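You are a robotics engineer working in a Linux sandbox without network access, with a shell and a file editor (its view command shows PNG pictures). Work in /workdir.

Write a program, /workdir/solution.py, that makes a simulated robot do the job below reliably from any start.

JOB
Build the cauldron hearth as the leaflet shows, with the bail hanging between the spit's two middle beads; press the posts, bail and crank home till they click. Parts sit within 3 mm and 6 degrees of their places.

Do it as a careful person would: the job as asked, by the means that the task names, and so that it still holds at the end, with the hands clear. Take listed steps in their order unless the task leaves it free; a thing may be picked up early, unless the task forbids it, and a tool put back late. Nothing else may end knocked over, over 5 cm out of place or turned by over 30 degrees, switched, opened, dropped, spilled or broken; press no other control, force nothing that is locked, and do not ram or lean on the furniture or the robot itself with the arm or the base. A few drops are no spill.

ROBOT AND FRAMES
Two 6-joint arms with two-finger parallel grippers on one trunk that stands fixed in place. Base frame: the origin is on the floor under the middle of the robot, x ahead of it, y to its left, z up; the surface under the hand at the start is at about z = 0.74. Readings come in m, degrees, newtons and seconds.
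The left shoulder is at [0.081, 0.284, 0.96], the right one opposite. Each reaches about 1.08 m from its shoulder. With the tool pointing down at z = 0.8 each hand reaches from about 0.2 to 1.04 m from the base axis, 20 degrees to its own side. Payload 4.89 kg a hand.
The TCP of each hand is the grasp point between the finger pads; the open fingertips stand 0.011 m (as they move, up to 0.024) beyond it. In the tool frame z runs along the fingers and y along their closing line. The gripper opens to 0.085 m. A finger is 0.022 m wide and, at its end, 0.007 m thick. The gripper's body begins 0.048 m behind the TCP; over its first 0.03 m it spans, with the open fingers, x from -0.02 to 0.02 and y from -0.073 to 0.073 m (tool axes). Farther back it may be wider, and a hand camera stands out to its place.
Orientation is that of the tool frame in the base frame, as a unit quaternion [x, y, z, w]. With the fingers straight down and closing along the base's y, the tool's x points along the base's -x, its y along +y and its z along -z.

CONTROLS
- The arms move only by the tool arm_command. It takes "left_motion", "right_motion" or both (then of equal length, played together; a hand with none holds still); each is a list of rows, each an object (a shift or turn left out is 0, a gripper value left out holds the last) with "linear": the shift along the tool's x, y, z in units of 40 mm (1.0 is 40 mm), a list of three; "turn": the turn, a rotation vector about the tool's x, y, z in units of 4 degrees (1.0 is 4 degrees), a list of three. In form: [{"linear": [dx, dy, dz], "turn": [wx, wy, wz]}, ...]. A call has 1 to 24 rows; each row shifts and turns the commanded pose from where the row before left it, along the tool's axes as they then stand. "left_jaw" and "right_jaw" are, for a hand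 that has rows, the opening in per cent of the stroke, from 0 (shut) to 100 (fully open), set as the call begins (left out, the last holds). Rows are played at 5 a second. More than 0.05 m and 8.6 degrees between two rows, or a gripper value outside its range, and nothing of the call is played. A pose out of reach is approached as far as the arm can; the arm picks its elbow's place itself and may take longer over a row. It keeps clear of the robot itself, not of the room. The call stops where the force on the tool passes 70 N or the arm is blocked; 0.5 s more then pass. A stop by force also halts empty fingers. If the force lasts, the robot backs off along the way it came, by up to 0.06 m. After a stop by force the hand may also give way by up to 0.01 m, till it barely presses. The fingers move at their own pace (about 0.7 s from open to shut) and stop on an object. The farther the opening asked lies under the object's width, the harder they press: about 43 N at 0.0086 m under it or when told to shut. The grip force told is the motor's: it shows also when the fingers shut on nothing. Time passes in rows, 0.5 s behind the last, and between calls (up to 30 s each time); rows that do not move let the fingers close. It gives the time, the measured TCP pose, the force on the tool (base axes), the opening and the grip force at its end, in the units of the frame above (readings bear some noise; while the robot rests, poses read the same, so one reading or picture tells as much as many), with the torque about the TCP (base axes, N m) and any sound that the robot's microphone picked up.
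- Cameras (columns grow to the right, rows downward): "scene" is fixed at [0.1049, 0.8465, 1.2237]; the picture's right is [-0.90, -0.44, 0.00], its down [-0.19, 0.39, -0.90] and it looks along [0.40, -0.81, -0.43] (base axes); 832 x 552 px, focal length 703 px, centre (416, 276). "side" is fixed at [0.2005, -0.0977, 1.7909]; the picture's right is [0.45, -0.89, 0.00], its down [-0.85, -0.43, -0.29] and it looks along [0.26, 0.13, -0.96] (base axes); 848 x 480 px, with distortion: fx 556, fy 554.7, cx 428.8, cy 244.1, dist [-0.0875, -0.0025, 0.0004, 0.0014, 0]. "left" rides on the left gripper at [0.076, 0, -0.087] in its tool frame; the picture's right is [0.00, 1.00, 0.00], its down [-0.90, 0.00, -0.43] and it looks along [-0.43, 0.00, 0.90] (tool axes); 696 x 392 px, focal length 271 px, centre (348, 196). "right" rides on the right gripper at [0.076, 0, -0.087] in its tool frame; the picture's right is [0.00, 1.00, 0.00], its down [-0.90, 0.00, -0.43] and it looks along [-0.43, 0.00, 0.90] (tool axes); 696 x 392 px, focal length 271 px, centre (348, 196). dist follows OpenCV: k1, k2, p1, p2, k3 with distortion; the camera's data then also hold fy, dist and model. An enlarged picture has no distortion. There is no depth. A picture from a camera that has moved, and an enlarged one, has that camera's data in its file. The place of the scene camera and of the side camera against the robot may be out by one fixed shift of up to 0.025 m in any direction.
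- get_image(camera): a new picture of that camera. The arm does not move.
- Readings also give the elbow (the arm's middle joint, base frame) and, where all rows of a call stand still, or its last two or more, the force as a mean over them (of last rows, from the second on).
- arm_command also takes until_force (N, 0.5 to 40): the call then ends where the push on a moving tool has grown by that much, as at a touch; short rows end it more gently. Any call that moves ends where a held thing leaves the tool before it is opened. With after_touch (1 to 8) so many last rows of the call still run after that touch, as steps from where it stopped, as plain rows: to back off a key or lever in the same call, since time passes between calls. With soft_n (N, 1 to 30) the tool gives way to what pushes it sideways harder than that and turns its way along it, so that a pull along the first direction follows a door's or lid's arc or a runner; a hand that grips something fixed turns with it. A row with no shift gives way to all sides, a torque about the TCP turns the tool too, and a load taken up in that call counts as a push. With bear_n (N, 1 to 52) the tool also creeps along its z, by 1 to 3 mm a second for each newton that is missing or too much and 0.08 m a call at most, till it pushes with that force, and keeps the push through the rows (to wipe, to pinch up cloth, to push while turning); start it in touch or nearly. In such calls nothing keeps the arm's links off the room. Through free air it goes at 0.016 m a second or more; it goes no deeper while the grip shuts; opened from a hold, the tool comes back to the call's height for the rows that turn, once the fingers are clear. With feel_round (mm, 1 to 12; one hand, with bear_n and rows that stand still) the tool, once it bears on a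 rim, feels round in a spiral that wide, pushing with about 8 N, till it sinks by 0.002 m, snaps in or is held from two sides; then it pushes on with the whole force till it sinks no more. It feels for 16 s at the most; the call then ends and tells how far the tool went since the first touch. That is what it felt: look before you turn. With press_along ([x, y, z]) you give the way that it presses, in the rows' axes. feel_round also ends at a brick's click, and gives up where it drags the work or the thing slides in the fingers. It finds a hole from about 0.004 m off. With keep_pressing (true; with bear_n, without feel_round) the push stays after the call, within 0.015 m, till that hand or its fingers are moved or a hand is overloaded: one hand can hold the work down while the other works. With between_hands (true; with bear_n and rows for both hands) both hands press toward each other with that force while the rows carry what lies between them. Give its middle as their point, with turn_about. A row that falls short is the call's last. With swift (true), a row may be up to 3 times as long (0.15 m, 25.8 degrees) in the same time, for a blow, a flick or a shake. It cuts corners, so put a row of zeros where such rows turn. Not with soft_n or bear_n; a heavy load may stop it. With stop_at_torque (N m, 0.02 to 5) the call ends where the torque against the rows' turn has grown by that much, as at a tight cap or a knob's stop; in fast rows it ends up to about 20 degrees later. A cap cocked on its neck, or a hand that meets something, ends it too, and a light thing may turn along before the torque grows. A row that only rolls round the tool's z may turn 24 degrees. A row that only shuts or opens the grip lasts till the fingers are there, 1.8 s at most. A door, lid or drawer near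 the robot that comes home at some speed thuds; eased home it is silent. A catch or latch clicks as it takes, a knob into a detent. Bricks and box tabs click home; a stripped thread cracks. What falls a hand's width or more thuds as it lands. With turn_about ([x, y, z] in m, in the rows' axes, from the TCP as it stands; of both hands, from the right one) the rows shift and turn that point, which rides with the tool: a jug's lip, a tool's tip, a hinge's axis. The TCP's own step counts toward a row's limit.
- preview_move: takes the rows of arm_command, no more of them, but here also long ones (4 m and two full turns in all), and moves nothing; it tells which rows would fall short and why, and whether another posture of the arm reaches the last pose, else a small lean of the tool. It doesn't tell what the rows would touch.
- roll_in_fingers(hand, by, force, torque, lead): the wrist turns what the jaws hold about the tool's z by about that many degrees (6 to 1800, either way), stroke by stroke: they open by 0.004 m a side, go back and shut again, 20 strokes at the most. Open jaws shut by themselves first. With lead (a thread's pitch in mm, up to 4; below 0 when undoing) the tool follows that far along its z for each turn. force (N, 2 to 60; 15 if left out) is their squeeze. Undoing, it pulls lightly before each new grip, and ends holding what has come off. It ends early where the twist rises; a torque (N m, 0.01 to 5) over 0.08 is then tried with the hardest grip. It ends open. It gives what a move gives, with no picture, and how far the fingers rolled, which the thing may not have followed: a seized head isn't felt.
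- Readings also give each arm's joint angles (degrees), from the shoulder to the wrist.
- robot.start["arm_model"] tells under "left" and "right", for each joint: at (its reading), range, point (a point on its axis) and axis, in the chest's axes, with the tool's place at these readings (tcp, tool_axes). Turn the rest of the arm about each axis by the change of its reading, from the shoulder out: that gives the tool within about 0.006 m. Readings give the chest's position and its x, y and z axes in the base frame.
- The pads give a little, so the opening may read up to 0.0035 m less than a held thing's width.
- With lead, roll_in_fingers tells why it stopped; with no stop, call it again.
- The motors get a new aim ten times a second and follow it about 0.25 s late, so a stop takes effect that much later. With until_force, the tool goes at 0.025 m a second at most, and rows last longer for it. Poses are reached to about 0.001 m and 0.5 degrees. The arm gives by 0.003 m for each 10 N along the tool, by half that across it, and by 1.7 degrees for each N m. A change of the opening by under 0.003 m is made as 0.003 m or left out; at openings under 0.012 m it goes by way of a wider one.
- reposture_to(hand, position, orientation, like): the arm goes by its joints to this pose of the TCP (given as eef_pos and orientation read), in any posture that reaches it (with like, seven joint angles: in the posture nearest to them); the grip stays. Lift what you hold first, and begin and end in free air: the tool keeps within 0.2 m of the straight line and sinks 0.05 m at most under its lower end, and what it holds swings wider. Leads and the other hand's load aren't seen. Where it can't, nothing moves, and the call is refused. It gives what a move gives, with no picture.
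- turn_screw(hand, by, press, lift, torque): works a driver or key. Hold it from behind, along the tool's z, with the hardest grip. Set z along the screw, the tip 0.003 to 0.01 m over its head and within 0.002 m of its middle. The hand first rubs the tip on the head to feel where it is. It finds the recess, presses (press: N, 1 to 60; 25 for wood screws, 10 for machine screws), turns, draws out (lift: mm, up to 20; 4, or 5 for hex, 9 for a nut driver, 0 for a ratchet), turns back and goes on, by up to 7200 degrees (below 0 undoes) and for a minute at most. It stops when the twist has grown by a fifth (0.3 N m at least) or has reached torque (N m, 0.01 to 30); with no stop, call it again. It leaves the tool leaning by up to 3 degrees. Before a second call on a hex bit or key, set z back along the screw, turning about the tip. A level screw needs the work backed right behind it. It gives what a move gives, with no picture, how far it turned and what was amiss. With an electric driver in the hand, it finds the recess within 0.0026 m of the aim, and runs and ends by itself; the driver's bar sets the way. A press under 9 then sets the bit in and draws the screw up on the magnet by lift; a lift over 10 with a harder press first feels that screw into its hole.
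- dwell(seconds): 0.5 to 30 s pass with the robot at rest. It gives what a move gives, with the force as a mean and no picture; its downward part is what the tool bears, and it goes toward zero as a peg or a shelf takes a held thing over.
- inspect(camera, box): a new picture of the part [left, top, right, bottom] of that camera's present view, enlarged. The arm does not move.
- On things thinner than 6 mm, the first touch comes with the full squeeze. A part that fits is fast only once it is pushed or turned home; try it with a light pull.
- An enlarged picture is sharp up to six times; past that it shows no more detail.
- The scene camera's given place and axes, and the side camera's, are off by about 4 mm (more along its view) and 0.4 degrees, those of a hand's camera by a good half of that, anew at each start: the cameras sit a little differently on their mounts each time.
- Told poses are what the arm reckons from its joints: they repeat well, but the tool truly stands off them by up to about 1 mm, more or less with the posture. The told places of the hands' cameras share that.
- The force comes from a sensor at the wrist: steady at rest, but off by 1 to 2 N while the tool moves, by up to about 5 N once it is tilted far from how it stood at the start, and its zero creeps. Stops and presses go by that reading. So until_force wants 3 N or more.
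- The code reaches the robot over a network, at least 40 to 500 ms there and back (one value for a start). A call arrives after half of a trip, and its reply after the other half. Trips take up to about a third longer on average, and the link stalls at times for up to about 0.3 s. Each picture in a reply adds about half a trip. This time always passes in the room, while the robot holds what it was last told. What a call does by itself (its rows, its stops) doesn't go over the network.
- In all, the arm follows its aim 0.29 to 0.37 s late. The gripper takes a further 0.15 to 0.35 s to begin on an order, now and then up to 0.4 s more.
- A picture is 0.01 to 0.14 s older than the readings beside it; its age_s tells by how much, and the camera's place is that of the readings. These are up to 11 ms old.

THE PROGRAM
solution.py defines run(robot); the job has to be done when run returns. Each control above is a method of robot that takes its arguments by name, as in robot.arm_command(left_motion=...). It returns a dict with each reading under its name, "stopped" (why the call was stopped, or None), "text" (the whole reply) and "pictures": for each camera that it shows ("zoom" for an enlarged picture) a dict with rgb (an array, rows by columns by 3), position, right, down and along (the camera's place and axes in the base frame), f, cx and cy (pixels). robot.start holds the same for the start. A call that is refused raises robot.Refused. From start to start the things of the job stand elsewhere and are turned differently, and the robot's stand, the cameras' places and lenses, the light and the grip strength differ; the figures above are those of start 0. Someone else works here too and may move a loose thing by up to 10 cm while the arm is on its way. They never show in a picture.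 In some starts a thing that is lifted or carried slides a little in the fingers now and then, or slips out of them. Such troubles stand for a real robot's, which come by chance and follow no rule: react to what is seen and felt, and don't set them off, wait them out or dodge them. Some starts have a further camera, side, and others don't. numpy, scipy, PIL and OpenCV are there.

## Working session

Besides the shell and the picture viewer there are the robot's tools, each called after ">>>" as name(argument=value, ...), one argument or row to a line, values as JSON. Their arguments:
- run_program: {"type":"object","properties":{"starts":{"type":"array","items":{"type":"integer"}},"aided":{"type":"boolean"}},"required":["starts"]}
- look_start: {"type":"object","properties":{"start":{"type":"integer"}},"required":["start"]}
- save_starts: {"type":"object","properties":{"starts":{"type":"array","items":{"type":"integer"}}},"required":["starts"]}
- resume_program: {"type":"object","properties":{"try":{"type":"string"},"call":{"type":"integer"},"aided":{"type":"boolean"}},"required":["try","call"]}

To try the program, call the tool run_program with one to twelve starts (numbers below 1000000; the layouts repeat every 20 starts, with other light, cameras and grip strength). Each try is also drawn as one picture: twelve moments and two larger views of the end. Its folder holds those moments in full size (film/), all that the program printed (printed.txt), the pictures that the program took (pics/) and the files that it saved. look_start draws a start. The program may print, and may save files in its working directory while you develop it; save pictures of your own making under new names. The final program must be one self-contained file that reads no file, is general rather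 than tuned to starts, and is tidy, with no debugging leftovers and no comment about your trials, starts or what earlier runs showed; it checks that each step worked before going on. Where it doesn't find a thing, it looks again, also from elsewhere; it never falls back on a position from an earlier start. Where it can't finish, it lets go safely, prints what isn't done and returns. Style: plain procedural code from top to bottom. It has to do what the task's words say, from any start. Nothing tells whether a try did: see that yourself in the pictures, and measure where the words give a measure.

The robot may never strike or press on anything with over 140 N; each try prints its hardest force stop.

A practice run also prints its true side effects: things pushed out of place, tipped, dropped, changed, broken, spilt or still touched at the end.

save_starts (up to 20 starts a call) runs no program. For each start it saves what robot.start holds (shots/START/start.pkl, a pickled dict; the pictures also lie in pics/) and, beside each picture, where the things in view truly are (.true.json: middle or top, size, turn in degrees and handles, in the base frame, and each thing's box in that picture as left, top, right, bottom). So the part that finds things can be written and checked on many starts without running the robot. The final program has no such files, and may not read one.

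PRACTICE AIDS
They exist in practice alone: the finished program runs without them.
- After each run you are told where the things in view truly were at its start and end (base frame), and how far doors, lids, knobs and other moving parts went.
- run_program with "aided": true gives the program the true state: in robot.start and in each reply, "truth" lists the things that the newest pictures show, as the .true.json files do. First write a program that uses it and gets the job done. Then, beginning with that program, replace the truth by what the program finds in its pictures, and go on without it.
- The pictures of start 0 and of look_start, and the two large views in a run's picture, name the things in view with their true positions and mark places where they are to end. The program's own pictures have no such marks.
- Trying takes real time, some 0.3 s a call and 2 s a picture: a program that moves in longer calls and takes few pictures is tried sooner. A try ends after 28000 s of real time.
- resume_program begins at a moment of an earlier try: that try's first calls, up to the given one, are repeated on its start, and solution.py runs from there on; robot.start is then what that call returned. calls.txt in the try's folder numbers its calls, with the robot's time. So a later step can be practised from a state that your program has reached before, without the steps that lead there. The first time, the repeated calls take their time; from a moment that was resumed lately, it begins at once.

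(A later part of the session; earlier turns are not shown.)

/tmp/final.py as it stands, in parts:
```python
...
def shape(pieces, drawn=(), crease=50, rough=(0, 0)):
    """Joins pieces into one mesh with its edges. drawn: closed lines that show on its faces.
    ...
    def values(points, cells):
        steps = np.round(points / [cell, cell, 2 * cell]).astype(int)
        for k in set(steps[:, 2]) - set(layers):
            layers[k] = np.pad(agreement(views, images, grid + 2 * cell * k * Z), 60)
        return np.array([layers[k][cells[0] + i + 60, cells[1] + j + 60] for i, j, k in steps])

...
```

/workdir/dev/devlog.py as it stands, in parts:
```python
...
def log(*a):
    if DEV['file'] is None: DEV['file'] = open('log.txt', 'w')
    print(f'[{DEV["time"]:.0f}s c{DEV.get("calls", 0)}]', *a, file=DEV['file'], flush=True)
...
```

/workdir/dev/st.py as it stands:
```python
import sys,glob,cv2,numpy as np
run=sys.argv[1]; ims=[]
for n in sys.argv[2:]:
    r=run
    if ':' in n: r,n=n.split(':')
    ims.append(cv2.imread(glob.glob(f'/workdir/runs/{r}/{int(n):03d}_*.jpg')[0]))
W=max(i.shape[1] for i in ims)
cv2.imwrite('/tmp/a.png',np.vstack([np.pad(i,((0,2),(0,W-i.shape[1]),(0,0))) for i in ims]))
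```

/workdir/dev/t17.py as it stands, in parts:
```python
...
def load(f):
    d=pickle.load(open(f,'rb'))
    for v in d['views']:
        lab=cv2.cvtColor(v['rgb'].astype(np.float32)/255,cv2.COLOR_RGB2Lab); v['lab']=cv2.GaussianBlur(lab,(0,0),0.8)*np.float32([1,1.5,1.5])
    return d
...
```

View /tmp/a.png

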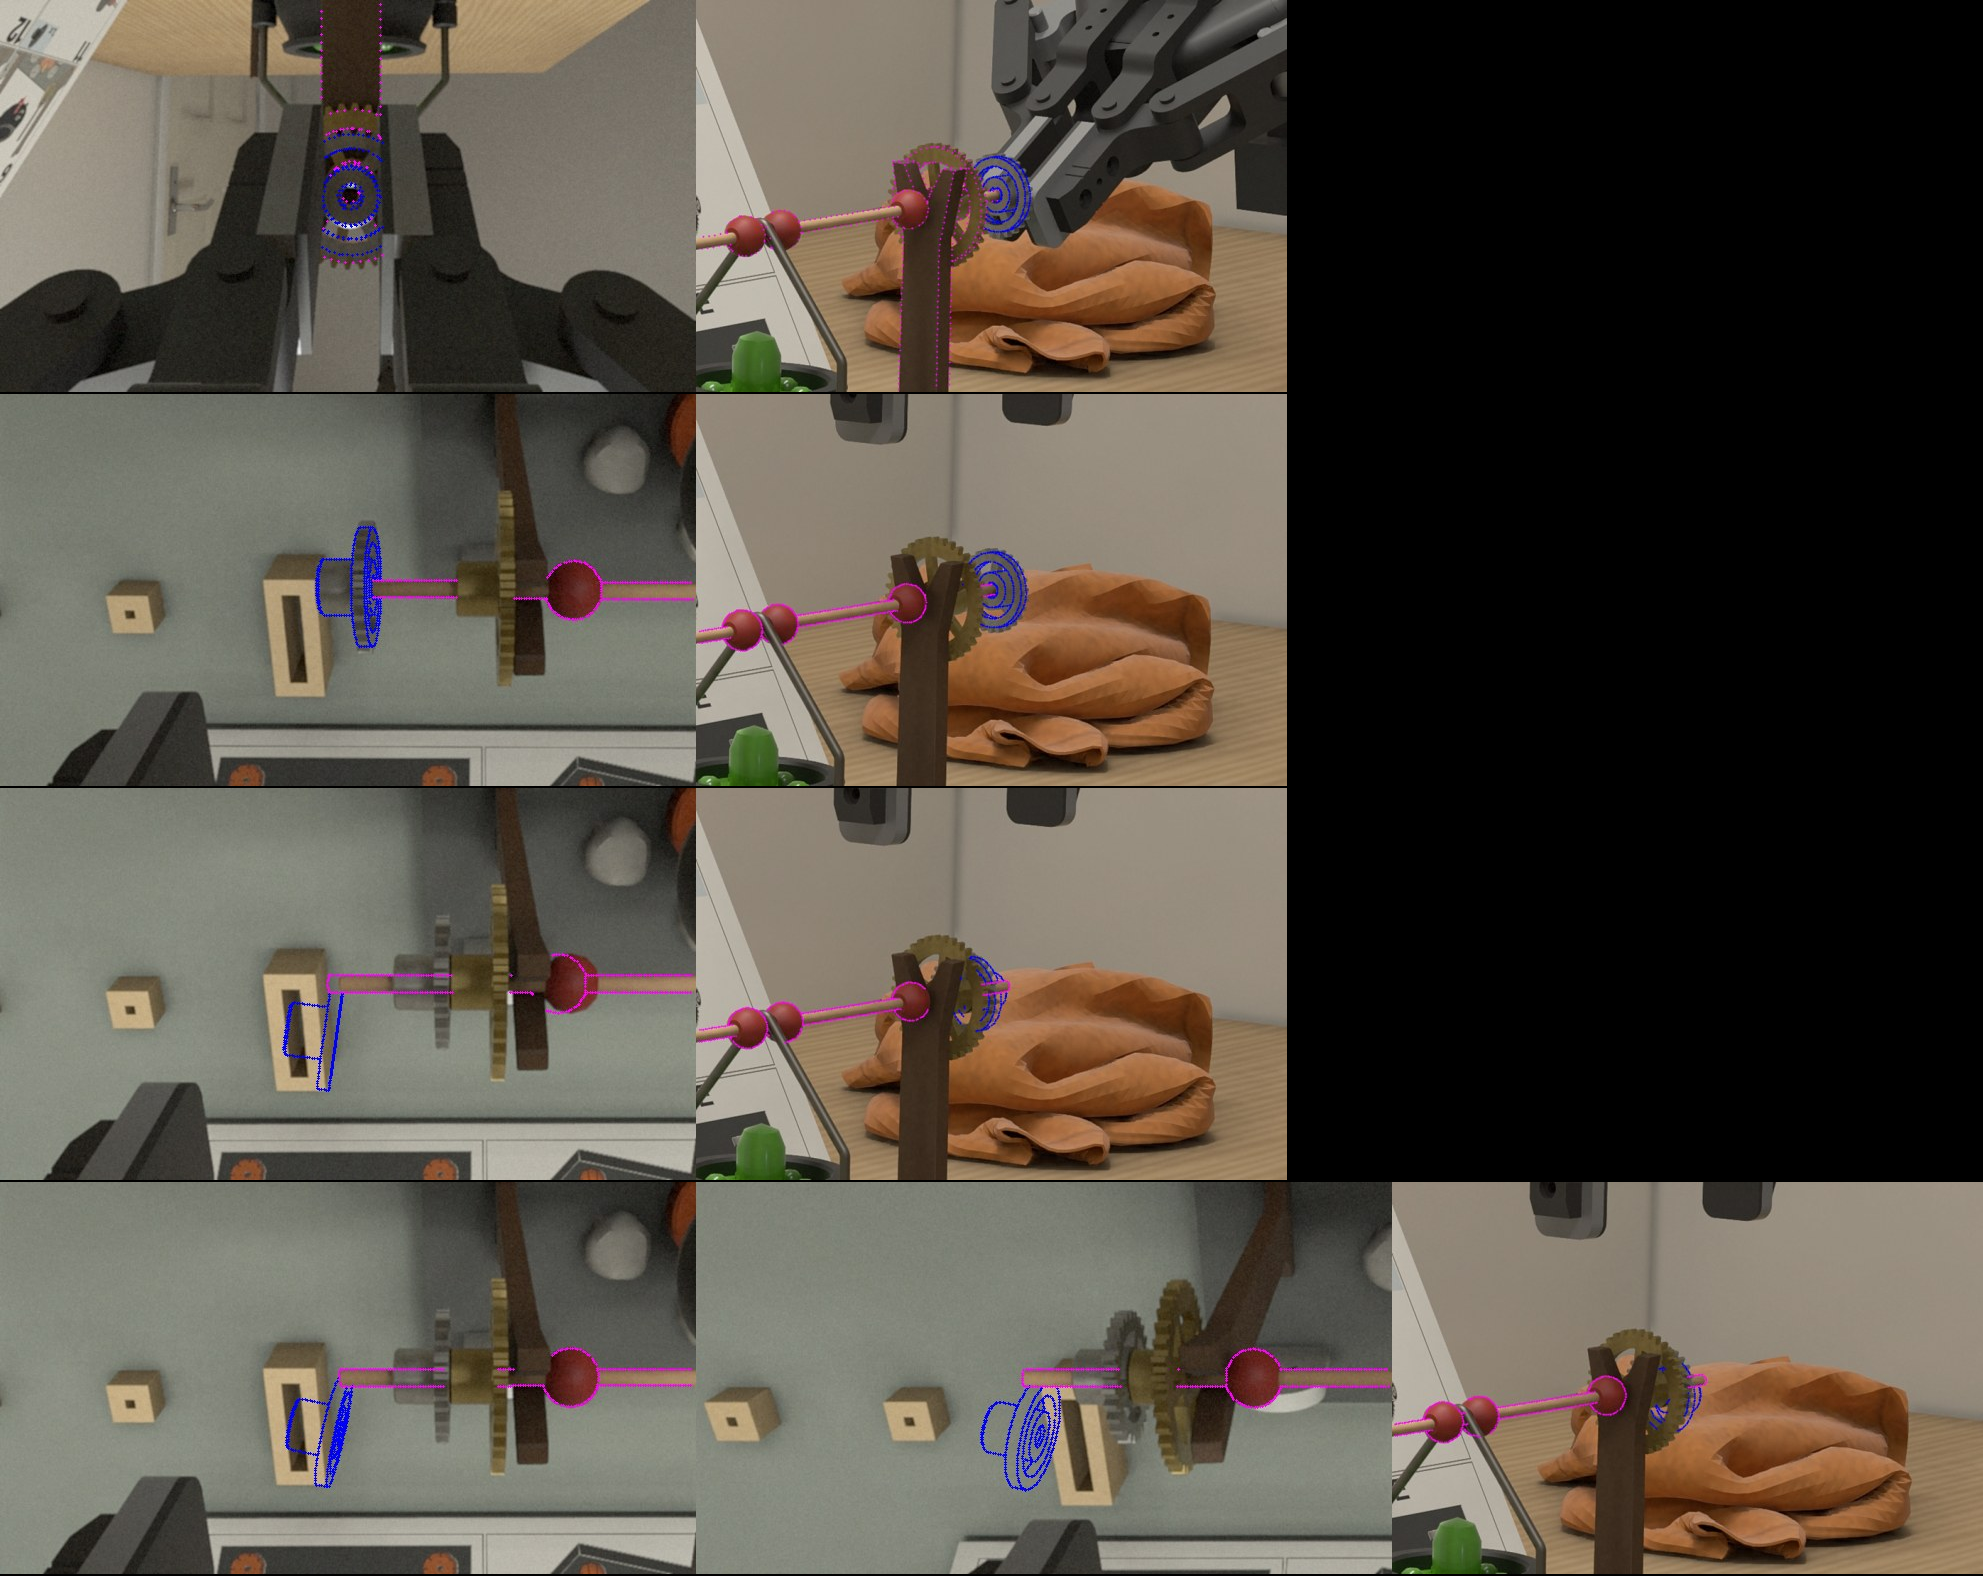

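```bash
cd /workdir/runs; f(){ grep -v "still\|  push\|refit.*tilt 0\.[0-9] 1 $" $1/log.txt | grep -B$3 -A$4 -m1 "$2" | cut -c1-190; echo; }; f 032_start114 "crank does not go" 7 0; grep -B12 -m1 "crank does not go" 032_start114/log.txt | grep push | cut -c1-100; f 032_start111 "stone does not sit" 9 0;  f 032_start111 "pumpkin does not sit" 9 0; f 032_start110 "no grip for" 5 6; f 032_start108 "no free way" 5 3
```

```text
[1557s c758] refit crank 0.8 0.47 moved [1.038 0.577 0.011] tilt 90.0 1 
[1563s c761] grip crank right cost 2.81 tilt 0 [ 0.329 -0.325  0.771] in part [ 0.174 -0.985 -0.   ] 0.030600000000000002
[1570s c765] closed 0.0308 38.2 [0.56 1.   1.56] [-0.332 -0.173  0.408]
[1586s c771] measure_ crank [0.73 0.57] [0.46 0.61] part [-1.4  0.8 -0.6 -0.2 -0.7  0.4] host [-0.1  0.   0.5 -0.   0.1 -0. ] 6 13
[1594s c774] measure_ crank [0.75 0.09] [0.48 0.57] part [-0.1  0.3 -1.  -0.7 -1.5 -0.8] host [ 0.1 -0.2  0.6 -0.1  0.1 -0. ] 0 13
[1608s c780] measure_ crank [0.84 0.97] [0.42 0.59] part [ 0.5 -1.3  1.2  0.5  1.8  0.6] host [-0.8  3.4 -0.6 -0.   0.1  0.1] 2 3
[1608s c780] threaded 0.6
[1613s c781] TROUBLE the crank does not go onto the spit ['attempt', 'slide_on', 'start_on']

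[525s c267] refit stone 0.54 0.64 moved [-1.121 -0.461 -0.003] tilt 0.0 16 
[530s c268] grip stone left cost 0.92 tilt 0 [0.49  0.126 0.772] in part [ 0.  0. -1.] 0.0216
[537s c272] closed 0.0215 40.6 [-0.01  0.11  0.22] [ 0.062 -0.029  0.475]
[552s c280] measure_ stone [0.22 0.74] [0.9  0.96] part [-0.   0.   7.9 -0.  -0.  -0. ] host [-0.4  0.1 -0.2  0.1 -0.1 -0. ] 1 4
[556s c283] measure_ stone [0.29 0.69] [0.86 0.93] part [-0.   0.   7.7  0.  -0.   0. ] host [-0.  -0.4 -0.2  0.1 -0.   0. ] 1 4
[561s c285] in [ 0.8  0.3  0.3  0.2  0.1 -0.2] [0.8 0.3 0.5]
[564s c289] sits_ stone [0.23 0.31] [0.88 0.92] part [-0.3  8.2 -4.3  1.   1.5  1.5] host [ 0.   0.1 -0.2  0.1 -0.  -0. ] 1 2
[566s c291] sits_ stone [0.23 0.27 0.44] [0.87 0.77 0.92] part [-4.1  7.  -2.8  2.  -4.4 -1.5] host [ 0.2 -0.2 -0.4  0.  -0.  -0.1] 1 2
[566s c291] SITS stone None
[566s c291] TROUBLE the stone does not sit in its place ['attempt', 'fit_in']

[1038s c522] measure_ pumpkin [0.64 0.4 ] [0.68 0.91] part [ 0.   0.  -0.6 -0.   0.  -0. ] host [-0.1 -1.4 -1.8  0.1 -0.  -0.1] 2 6
[1041s c525] measure_ pumpkin [0.62 0.4 ] [0.67 0.93] part [ 0.   0.   0.3 -0.   0.  -0. ] host [-0.  -0.2 -1.3  0.1 -0.   0. ] 2 6
[1049s c529] in [ 0.1 -0.4  2.7  0.   0.1  0.1] [0.1 0.7 0.9]
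[1051s c530] bear 10 [ 0.2 -0.5  2.6  0.1 -0.1 -0.2] [-1.6   1.94  8.6 ] 
[1053s c531] bear 15 [ 0.5 -0.7  2.6  0.  -0.2 -0.2] [-2.04  2.29 14.37] 
[1056s c532] bear 20 [ 0.9 -0.6  2.4  0.  -0.2 -0.2] [-1.98  2.08 19.48] 
[1060s c536] sits_ pumpkin [0.85 0.64] [0.9  0.89] part [-3.9  1.1  4.1  5.4  2.8  1.3] host [-0.4  7.2 -0.1  0.1 -0.1 -0. ] 2 3
[1062s c538] sits_ pumpkin [0.82 0.75 0.66] [0.89 0.86 0.93] part [-3.3 -6.   3.9  7.1  3.   0.7] host [ 0.1 -0.2 -0.3  0.1 -0.1 -0. ] 1 2
[1062s c538] SITS pumpkin [-3.4 -5.8  4.4  7.   3.1  0.7]
[1062s c538] TROUBLE the pumpkin does not sit in its place ['attempt', 'fit_in']

[682s c364] refit pumpkin 0.03 0.0 moved [-1.286  2.904 -0.004] tilt 0.0 2 
[682s c364] refit plug 0.61 0.57 moved [-0.209  0.084  0.006] tilt 0.2 28 
[682s c364] refit spit 0.78 0.8 moved [-0.067 -0.066  0.03 ] tilt 90.0 1 
[682s c364] refit crank 0.77 0.79 moved [-0.024 -0.029 -0.013] tilt 90.0 1 
[682s c364] found pumpkin [0.66  0.179 0.765] 137
[682s c364] TROUBLE there is no grip for the pumpkin ['attempt', 'fit_in', 'take', 'plan_for']
[752s c394] refit pumpkin 0.73 0.61 moved [ 0.559  0.015 -0.088] tilt 136.5 27 
[752s c394] refit plug 0.6 0.57 moved [ 0.012  0.019 -0.002] tilt 0.2 28 
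[752s c394] refit spit 0.77 0.81 moved [-0.023 -0.104  0.004] tilt 90.1 1 
[752s c394] refit crank 0.77 0.79 moved [-0.016  0.021  0.006] tilt 90.0 1 
[794s c401] refit pumpkin 0.71 0.51 moved [0.151 0.6   1.716] tilt 131.9 2 LEANS
[800s c404] grip pumpkin left cost 6.71 tilt 22 [0.653 0.188 0.78 ] in part [-0.743  0.     0.669] 0.0272

[529s c291] worked [-0.2  0.6  0.5  0.3 -0.2 -0.1] [ 0.5 -2.   2.1] 
[532s c295] sits_ broom [0.77 0.83] [0.92 0.94] part [ 0.3  0.6  0.5  0.1 -0.1 -1.2] host [ 0.2  0.2  0.1 -0.  -0.  -0. ] 0 1
[532s c295] SITS broom [ 0.   0.5  0.4  0.1 -0.1 -1.2]
[532s c295] CHECKPOINT s8
[532s c295] STEP pumpkin
[537s c296] TROUBLE the left hand has no free way ['attempt', 'fit_in', 'take', 'approach', 'travel']
[586s c331] refit plug 0.53 0.61 moved [ 0.043 -0.189 -0.493] tilt 1.4 28 
[586s c331] refit cauldron 0.69 0.57 moved [-0.226 -0.389  0.005] tilt 0.1 2 
[586s c331] refit spit 0.69 0.8 moved [-0.043 -0.124  0.039] tilt 90.1 1 
```

```bash
cd /workdir/dev; ls ../runs/032_start114 | grep "crank.*jpg" | tr '\n' ' '; ls ../runs/032_start111 | grep "measure_\(stone\|pump\).*jpg" | tr '\n' ' '; grep -c . ../runs/032_start111/log.txt; grep -n "measure_ stone\|measure_ pump\|TROUBLE\|refit pump\|grip pump\|put down" ../runs/032_start111/log.txt | cut -c1-130 | sed -n 1,60p
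```

```text
085_refit_crank.jpg 086_measure_crank.jpg 087_measure_crank.jpg 088_measure_crank.jpg 089_refit_crank.jpg 090_measure_crank.jpg 091_measure_crank.jpg 092_measure_crank.jpg 093_measure_crank.jpg 094_measure_crank.jpg 096_sits_crank.jpg 098_sits_crank.jpg 006_measure_stone.jpg 007_measure_stone.jpg 011_measure_stone.jpg 012_measure_stone.jpg 015_measure_stone.jpg 016_measure_stone.jpg 020_measure_stone.jpg 021_measure_stone.jpg 026_measure_stone.jpg 027_measure_stone.jpg 036_measure_stone.jpg 037_measure_stone.jpg 048_measure_pumpkin.jpg 049_measure_pumpkin.jpg 052_measure_pumpkin.jpg 053_measure_pumpkin.jpg 054_measure_pumpkin.jpg 062_measure_pumpkin.jpg 063_measure_pumpkin.jpg 450
18:[195s c89] measure_ stone [0.87 0.88] [0.94 0.96] part [-0.1  0.   0.5 -0.  -0.   0. ] host [ 0.1 -0.  -0.1  0.  -0.  -0.1] 0 1
19:[198s c92] measure_ stone [0.84 0.63] [0.97 0.97] part [-0.   0.1  0.8 -0.   0.   0. ] host [ 0.3 -0.1 -0.2  0.1 -0.   0. ] 0 3
29:[235s c113] TROUBLE the left hand was stopped: stopped in row 9 (left hand): the held thing left the tool; the commanded pose i
30:[280s c145] refit pumpkin 0.74 0.52 moved [ 0.33   0.306 -0.011] tilt 0.1 1 
31:[280s c145] refit pumpkin 0.7 0.53 moved [ 0.277 -0.113 -0.008] tilt 0.0 2 
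52:[337s c159] measure_ stone [0.75 0.81] [0.92 0.96] part [-0.1  0.1 -0.1 -0.  -0.  -0. ] host [-0.9 -0.6 -0.3  0.  -0.  -0.2] 0 
53:[340s c162] measure_ stone [0.84 0.58] [0.95 0.95] part [-0.   0.  -0.2 -0.  -0.   0. ] host [-0.  -0.2 -0.3  0.1 -0.  -0. ] 0 
62:[384s c188] measure_ stone [0.8  0.75] [0.95 0.96] part [ 0.1 -0.   0.9  0.   0.  -0. ] host [ 0.2  0.  -0.1  0.1 -0.1 -0. ] 0 
63:[387s c191] measure_ stone [0.79 0.7 ] [0.91 0.91] part [ 0.1 -0.   0.6  0.   0.  -0. ] host [ 0.   0.  -0.2  0.1 -0.1  0. ] 0 
74:[428s c212] put down stone [0.491 0.126 0.751] tilt 0 tool 12
79:[461s c229] measure_ stone [0.86 0.9 ] [0.92 0.96] part [ 0.   0.   0.3 -0.   0.   0. ] host [ 0.4 -0.  -0.3  0.1 -0.  -0. ] 0 
80:[464s c232] measure_ stone [0.8  0.75] [0.8 0.9] part [-0.   0.   0.6 -0.  -0.  -0. ] host [-0.2 -0.  -0.1  0.1 -0.1 -0. ] 0 3
90:[504s c254] put down stone [0.491 0.126 0.751] tilt 0 tool 12
95:[552s c280] measure_ stone [0.22 0.74] [0.9  0.96] part [-0.   0.   7.9 -0.  -0.  -0. ] host [-0.4  0.1 -0.2  0.1 -0.1 -0. ] 1 
96:[556s c283] measure_ stone [0.29 0.69] [0.86 0.93] part [-0.   0.   7.7  0.  -0.   0. ] host [-0.  -0.4 -0.2  0.1 -0.   0. ] 1 
101:[566s c291] TROUBLE the stone does not sit in its place ['attempt', 'fit_in']
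102:[618s c327] refit pumpkin 0.67 0.54 moved [-0.296 -0.085  0.007] tilt 0.1 27 
103:[618s c327] refit pumpkin 0.71 0.51 moved [ 0.426 -0.153  0.011] tilt 0.0 2 
125:[681s c342] put down stone [ 0.489 -0.257  0.754] tilt 20 tool 40
137:[805s c386] put down stone [ 0.489 -0.257  0.754] tilt 20 tool 52
142:[844s c404] measure_ stone [0.72 0.87] [0.91 0.96] part [ 0.  -0.   0.6  0.  -0.   0. ] host [ 0.5 -0.8  0.6  0.1 -0.  -0.2] 0
143:[848s c407] measure_ stone [0.8  0.62] [0.97 0.93] part [ 0.  -0.1  0.8  0.   0.   0. ] host [-0.1 -0.1  0.6  0.1 -0.   0. ] 0
171:[972s c480] refit pumpkin 0.89 0.4 moved [-0.018 -0.803 -0.011] tilt 0.2 1 
172:[979s c484] grip pumpkin left cost 1.14 tilt 0 [0.536 0.299 0.773] in part [ 0.  0. -1.] 0.0272
174:[991s c492] measure_ pumpkin [0.79 0.91] [0.85 0.96] part [-0.1 -0.  -0.2 -0.  -0.   0. ] host [-0.1 -0.1 -0.2  0.  -0.1 -0. ]
175:[995s c495] measure_ pumpkin [0.7  0.83] [0.86 0.94] part [-0.1 -0.  -0.5 -0.  -0.1  0. ] host [ 0.  -0.3 -0.4 -0.  -0.   0. ]
181:[1012s c506] refit pumpkin 0.86 0.43 moved [-0.644 -0.483 -0.018] tilt 0.2 1 
182:[1018s c510] grip pumpkin left cost 1.1 tilt 0 [0.725 0.255 0.773] in part [ 0.  0. -1.] 0.0272
184:[1035s c519] measure_ pumpkin [0.56 0.63] [0.48 0.88] part [ 0.   0.1 -8.1 -0.   0.  -0. ] host [ 0.7 -5.1 -4.6  0.2 -0.   0.1
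185:[1038s c522] measure_ pumpkin [0.64 0.4 ] [0.68 0.91] part [ 0.   0.  -0.6 -0.   0.  -0. ] host [-0.1 -1.4 -1.8  0.1 -0.  -0.1
186:[1041s c525] measure_ pumpkin [0.62 0.4 ] [0.67 0.93] part [ 0.   0.   0.3 -0.   0.  -0. ] host [-0.  -0.2 -1.3  0.1 -0.   0. 
194:[1062s c538] TROUBLE the pumpkin does not sit in its place ['attempt', 'fit_in']
196:[1115s c574] refit pumpkin 0.69 0.61 moved [-2.089 -5.918  2.482] tilt 136.7 27 
213:[1159s c582] refit pumpkin 0.65 0.34 moved [-0.995 -0.648  0.614] tilt 142.8 27 LEANS
214:[1196s c595] refit pumpkin 0.65 0.43 moved [1.328 0.475 1.376] tilt 146.5 27 LEANS
215:[1208s c599] grip pumpkin right cost 4.42 tilt 27 [ 0.575 -0.095  0.793] in part [-0.866  0.     0.5  ] 0.0272
217:[1217s c604] put down pumpkin [0.495 0.137 0.765] tilt 90 tool 30
219:[1262s c622] refit pumpkin 0.75 0.26 moved [  4.609 -13.12   -0.724] tilt 137.5 27 
220:[1282s c626] refit pumpkin 0.67 0.38 moved [-0.431  2.026 -0.018] tilt 136.8 27 
221:[1294s c630] grip pumpkin left cost 8.51 tilt 43 [0.492 0.127 0.776] in part [-0.995  0.     0.105] 0.0272
223:[1303s c635] put down pumpkin [0.49  0.152 0.757] tilt 34 tool 62
225:[1326s c647] refit pumpkin 0.93 0.41 moved [ 0.317  9.44  -0.018] tilt 0.2 1 
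226:[1328s c648] grip pumpkin left cost 1.14 tilt 0 [0.49  0.155 0.773] in part [ 0.  0. -1.] 0.0272
228:[1345s c659] measure_ pumpkin [0.9  0.87] [0.8  0.92] part [-0.   0.  -0.3 -0.   0.  -0. ] host [-0.5 -0.8 -1.   0.1 -0.1 -0.2
229:[1348s c662] measure_ pumpkin [0.89 0.83] [0.76 0.83] part [-0.   0.1 -0.1 -0.   0.  -0. ] host [ 0.4  0.1 -0.6  0.1 -0.2 -0. 
307:[1691s c858] TROUBLE the big gear is not where it was ['attempt', 'slide_on', 'start_on', 'take']
401:[2059s c1059] TROUBLE the right hand was stopped: stopped in row 20 (right hand): the held thing left the tool; the commanded 
```

```bash
cd /workdir/dev; python3 st.py 032_start114 86 87 88 032_start111:26 032_start111:52 032_start111:54; python3 -c "
import cv2; a=cv2.imread('/tmp/a.png'); cv2.imwrite('/tmp/a.png',cv2.resize(a,None,fx=.8,fy=.8,interpolation=cv2.INTER_AREA))"
```

```text
(no output)
```

View /tmp/a.png

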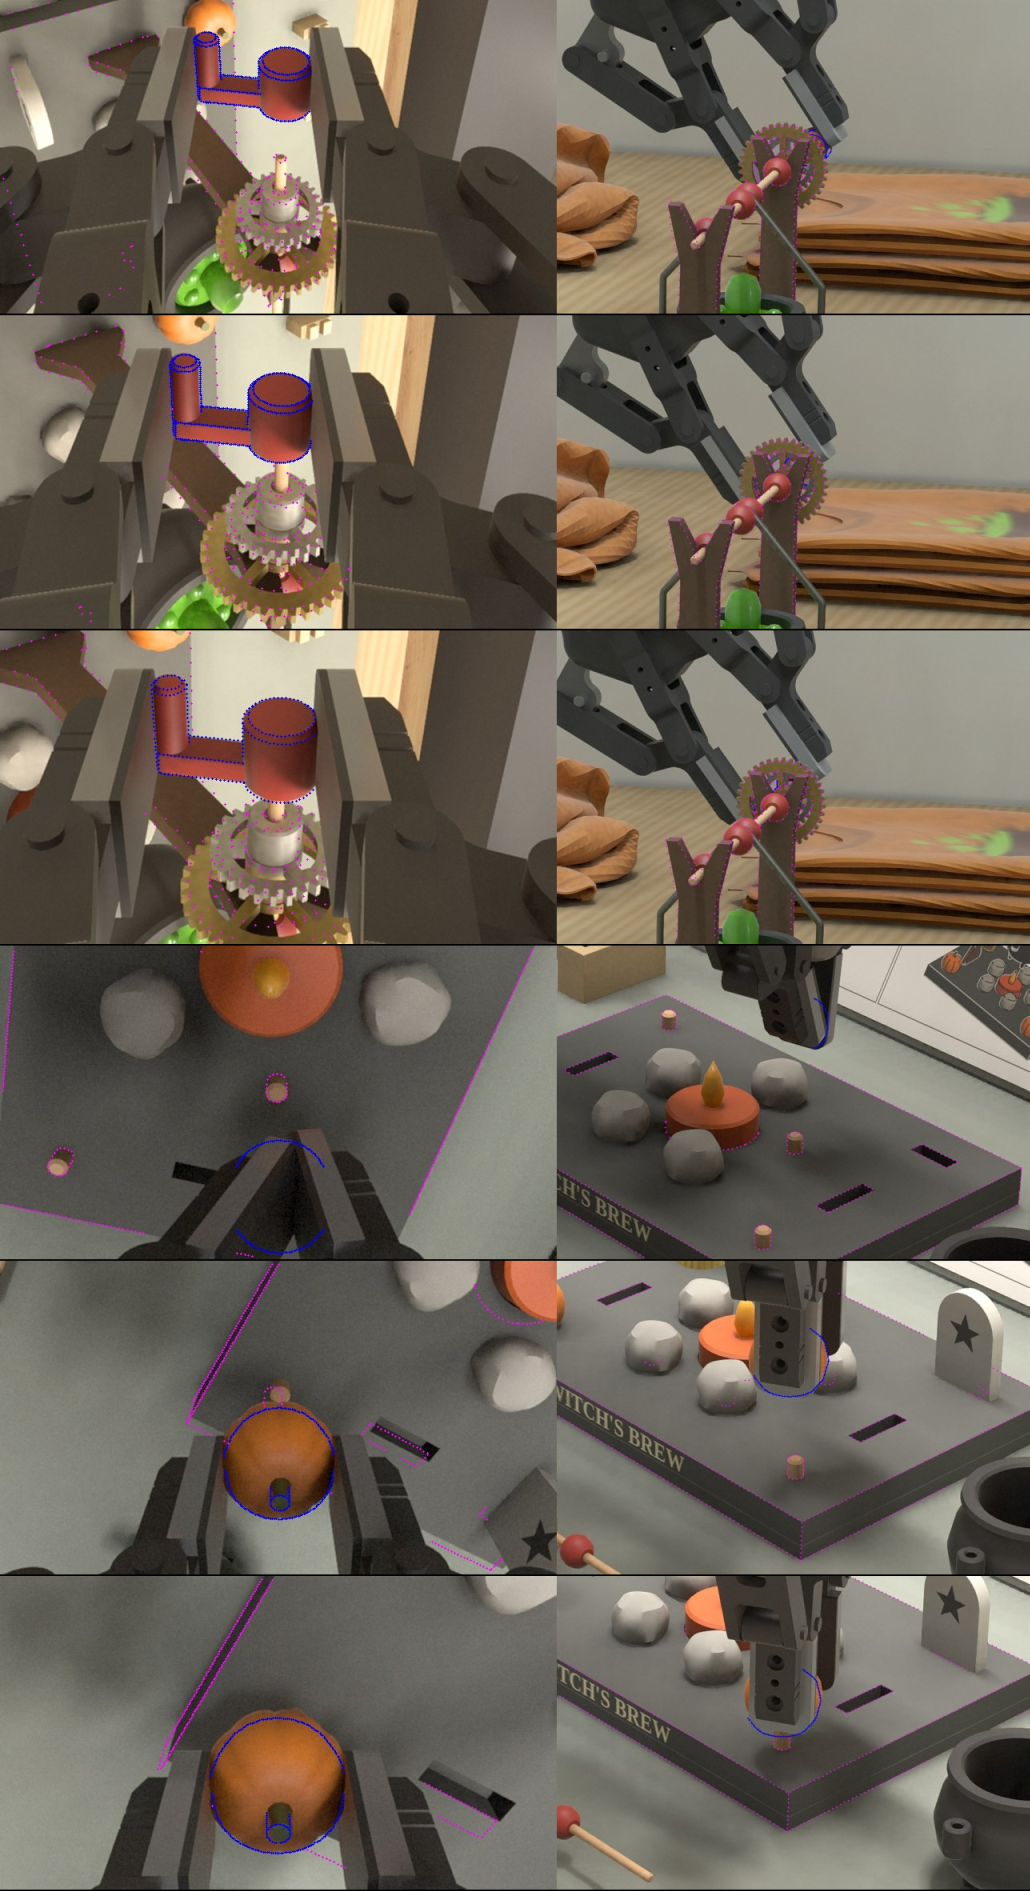

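```bash
cd /workdir/dev; python3 - <<'EOF'
import pickle,glob,cv2,numpy as np
ims=[]
for n in (20,26,27):
    d=pickle.load(open(glob.glob(f'/workdir/runs/032_start111/{n:03d}_*.pkl')[0],'rb'))
    print(n,d['hands']['left']['width'],d['hands']['left']['pose'][:3,3])
    ims.append(np.hstack([cv2.resize(v['rgb'][...,::-1],(int(v['rgb'].shape[1]*392/v['rgb'].shape[0]),392)) for v in d['views']]))
cv2.imwrite('/tmp/a.png',(255*(np.vstack(ims)/255.)**0.6).astype(np.uint8))
EOF
sed -n '268,292p' ../runs/032_start111/calls.txt | cut -c1-150; sed -n '90,94p;104,124p' ../runs/032_start111/log.txt | grep "stone\|closed" | cut -c1-140
```

```text
20 0.0212 [ 0.5889 -0.0402  0.8281]
26 0.0183 [ 0.63   -0.0513  0.8282]
27 0.0183 [ 0.6294 -0.052   0.7984]
268 530.4 s arm_command
269 532.7 s arm_command
270 534.0 s arm_command
271 535.4 s arm_command
272 536.9 s arm_command
273 539.0 s arm_command
274 544.7 s arm_command
275 548.2 s arm_command
276 549.5 s arm_command
277 550.8 s arm_command
278 552.1 s arm_command
279 552.2 s inspect
280 552.3 s inspect
281 555.6 s arm_command
282 555.7 s inspect
283 555.8 s inspect
284 558.1 s arm_command
285 560.7 s arm_command
286 562.0 s arm_command
287 563.9 s arm_command
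288 564.0 s inspect
289 564.1 s inspect
290 566.2 s arm_command
291 566.3 s inspect
292 568.1 s arm_command
[504s c254] put down stone [0.491 0.126 0.751] tilt 0 tool 12
[525s c267] refit stone 0.54 0.64 moved [-1.121 -0.461 -0.003] tilt 0.0 16 
[530s c268] grip stone left cost 0.92 tilt 0 [0.49  0.126 0.772] in part [ 0.  0. -1.] 0.0216
[537s c272] closed 0.0215 40.6 [-0.01  0.11  0.22] [ 0.062 -0.029  0.475]
[618s c327] refit headstone 0.73 0.6 moved [ 0.152 -0.097 -0.011] tilt 0.3 1 
[618s c327] refit stone 0.24 0.18 moved [-6.885  5.994 -0.007] tilt 0.0 16 
[618s c327] still stone [0.6  0.68 0.41 0.51] 0.65
[618s c327] still stone [0.5  0.68 0.41 0.69] 0.74
[618s c327] still stone [0.51 0.59 0.35 0.59] 0.77
[618s c327] still stone [0.61 0.58 0.28 0.61] 0.73
[618s c327] found stone [ 0.617 -0.095  0.775] 105
[661s c334] refit stone 0.58 0.23 moved [-0.654 -0.943 -0.685] tilt 89.2 16 
[670s c335] grip stone right cost 4.37 tilt 29 [ 0.618 -0.081  0.789] in part [-0.866  0.    -0.5  ] 0.0216
[679s c341] closed 0.0229 41.0 [0.16 1.06 1.39] [-0.243  0.029  0.019]
```

View /tmp/a.png

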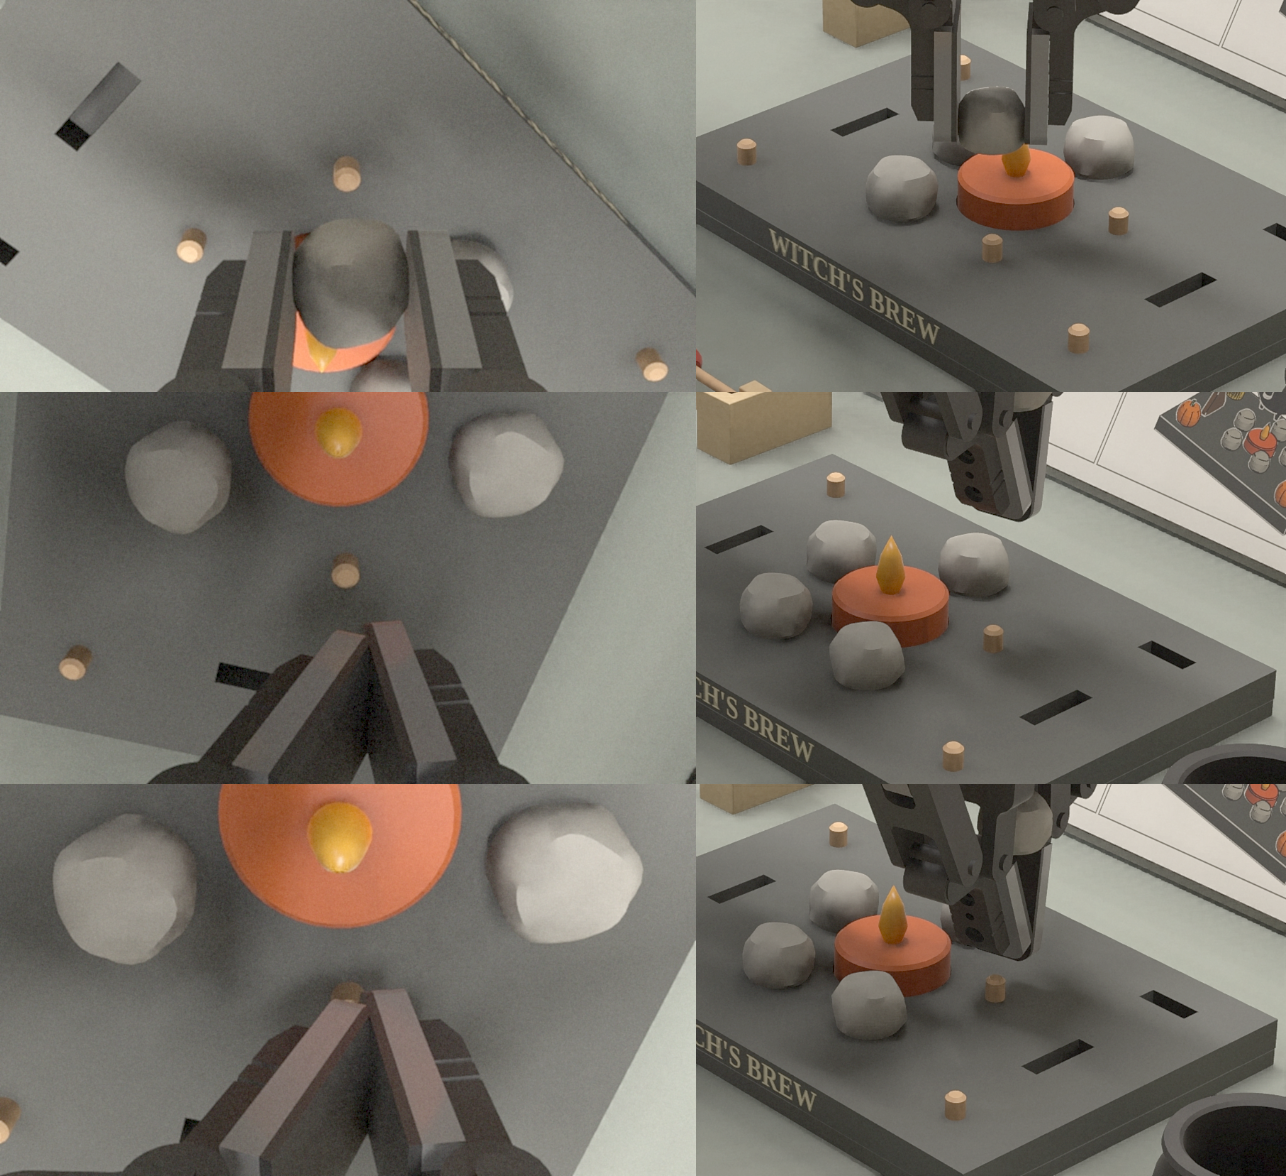

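```bash
cd /workdir/dev; python3 - <<'EOF'
import pickle,glob,re,numpy as np
out=[]
for r in sorted(glob.glob('/workdir/runs/03[12]_start*')):
    fs=sorted(glob.glob(r+'/*_measure_*.pkl')); k=0; w=None
    for l in open(r+'/log.txt'):
        if '] grip ' in l: hand='left' if ' left cost' in l else 'right'
        if '] closed ' in l: w=float(l.split()[3])
        if '] measure_ ' in l and k<len(fs):
            d=pickle.load(open(fs[k],'rb')); 
            out.append((round(1000*min((h['width']-w for h in d['hands'].values()),key=abs),1),fs[k][14:-4])); k+=1
print(len(out)); print([o for o in sorted(out,key=lambda o:-abs(o[0]))[:16]])
EOF
```

```text
994
[(-3.2, '032_start111/026_measure_stone'), (-3.2, '032_start111/027_measure_stone'), (1.8, '031_start32/055_measure_post'), (0.7, '031_start32/056_measure_post'), (-0.7, '032_start110/081_measure_littlegear'), (-0.7, '032_start110/082_measure_littlegear'), (-0.7, '032_start110/083_measure_littlegear'), (-0.5, '031_start30/076_measure_biggear'), (-0.5, '031_start30/077_measure_biggear'), (-0.5, '031_start30/078_measure_biggear'), (-0.4, '031_start31/101_measure_spit'), (-0.4, '031_start31/102_measure_spit'), (-0.4, '031_start32/047_measure_pumpkin'), (-0.4, '031_start32/048_measure_pumpkin'), (-0.4, '031_start32/071_measure_bail'), (-0.4, '031_start32/072_measure_bail')]
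```

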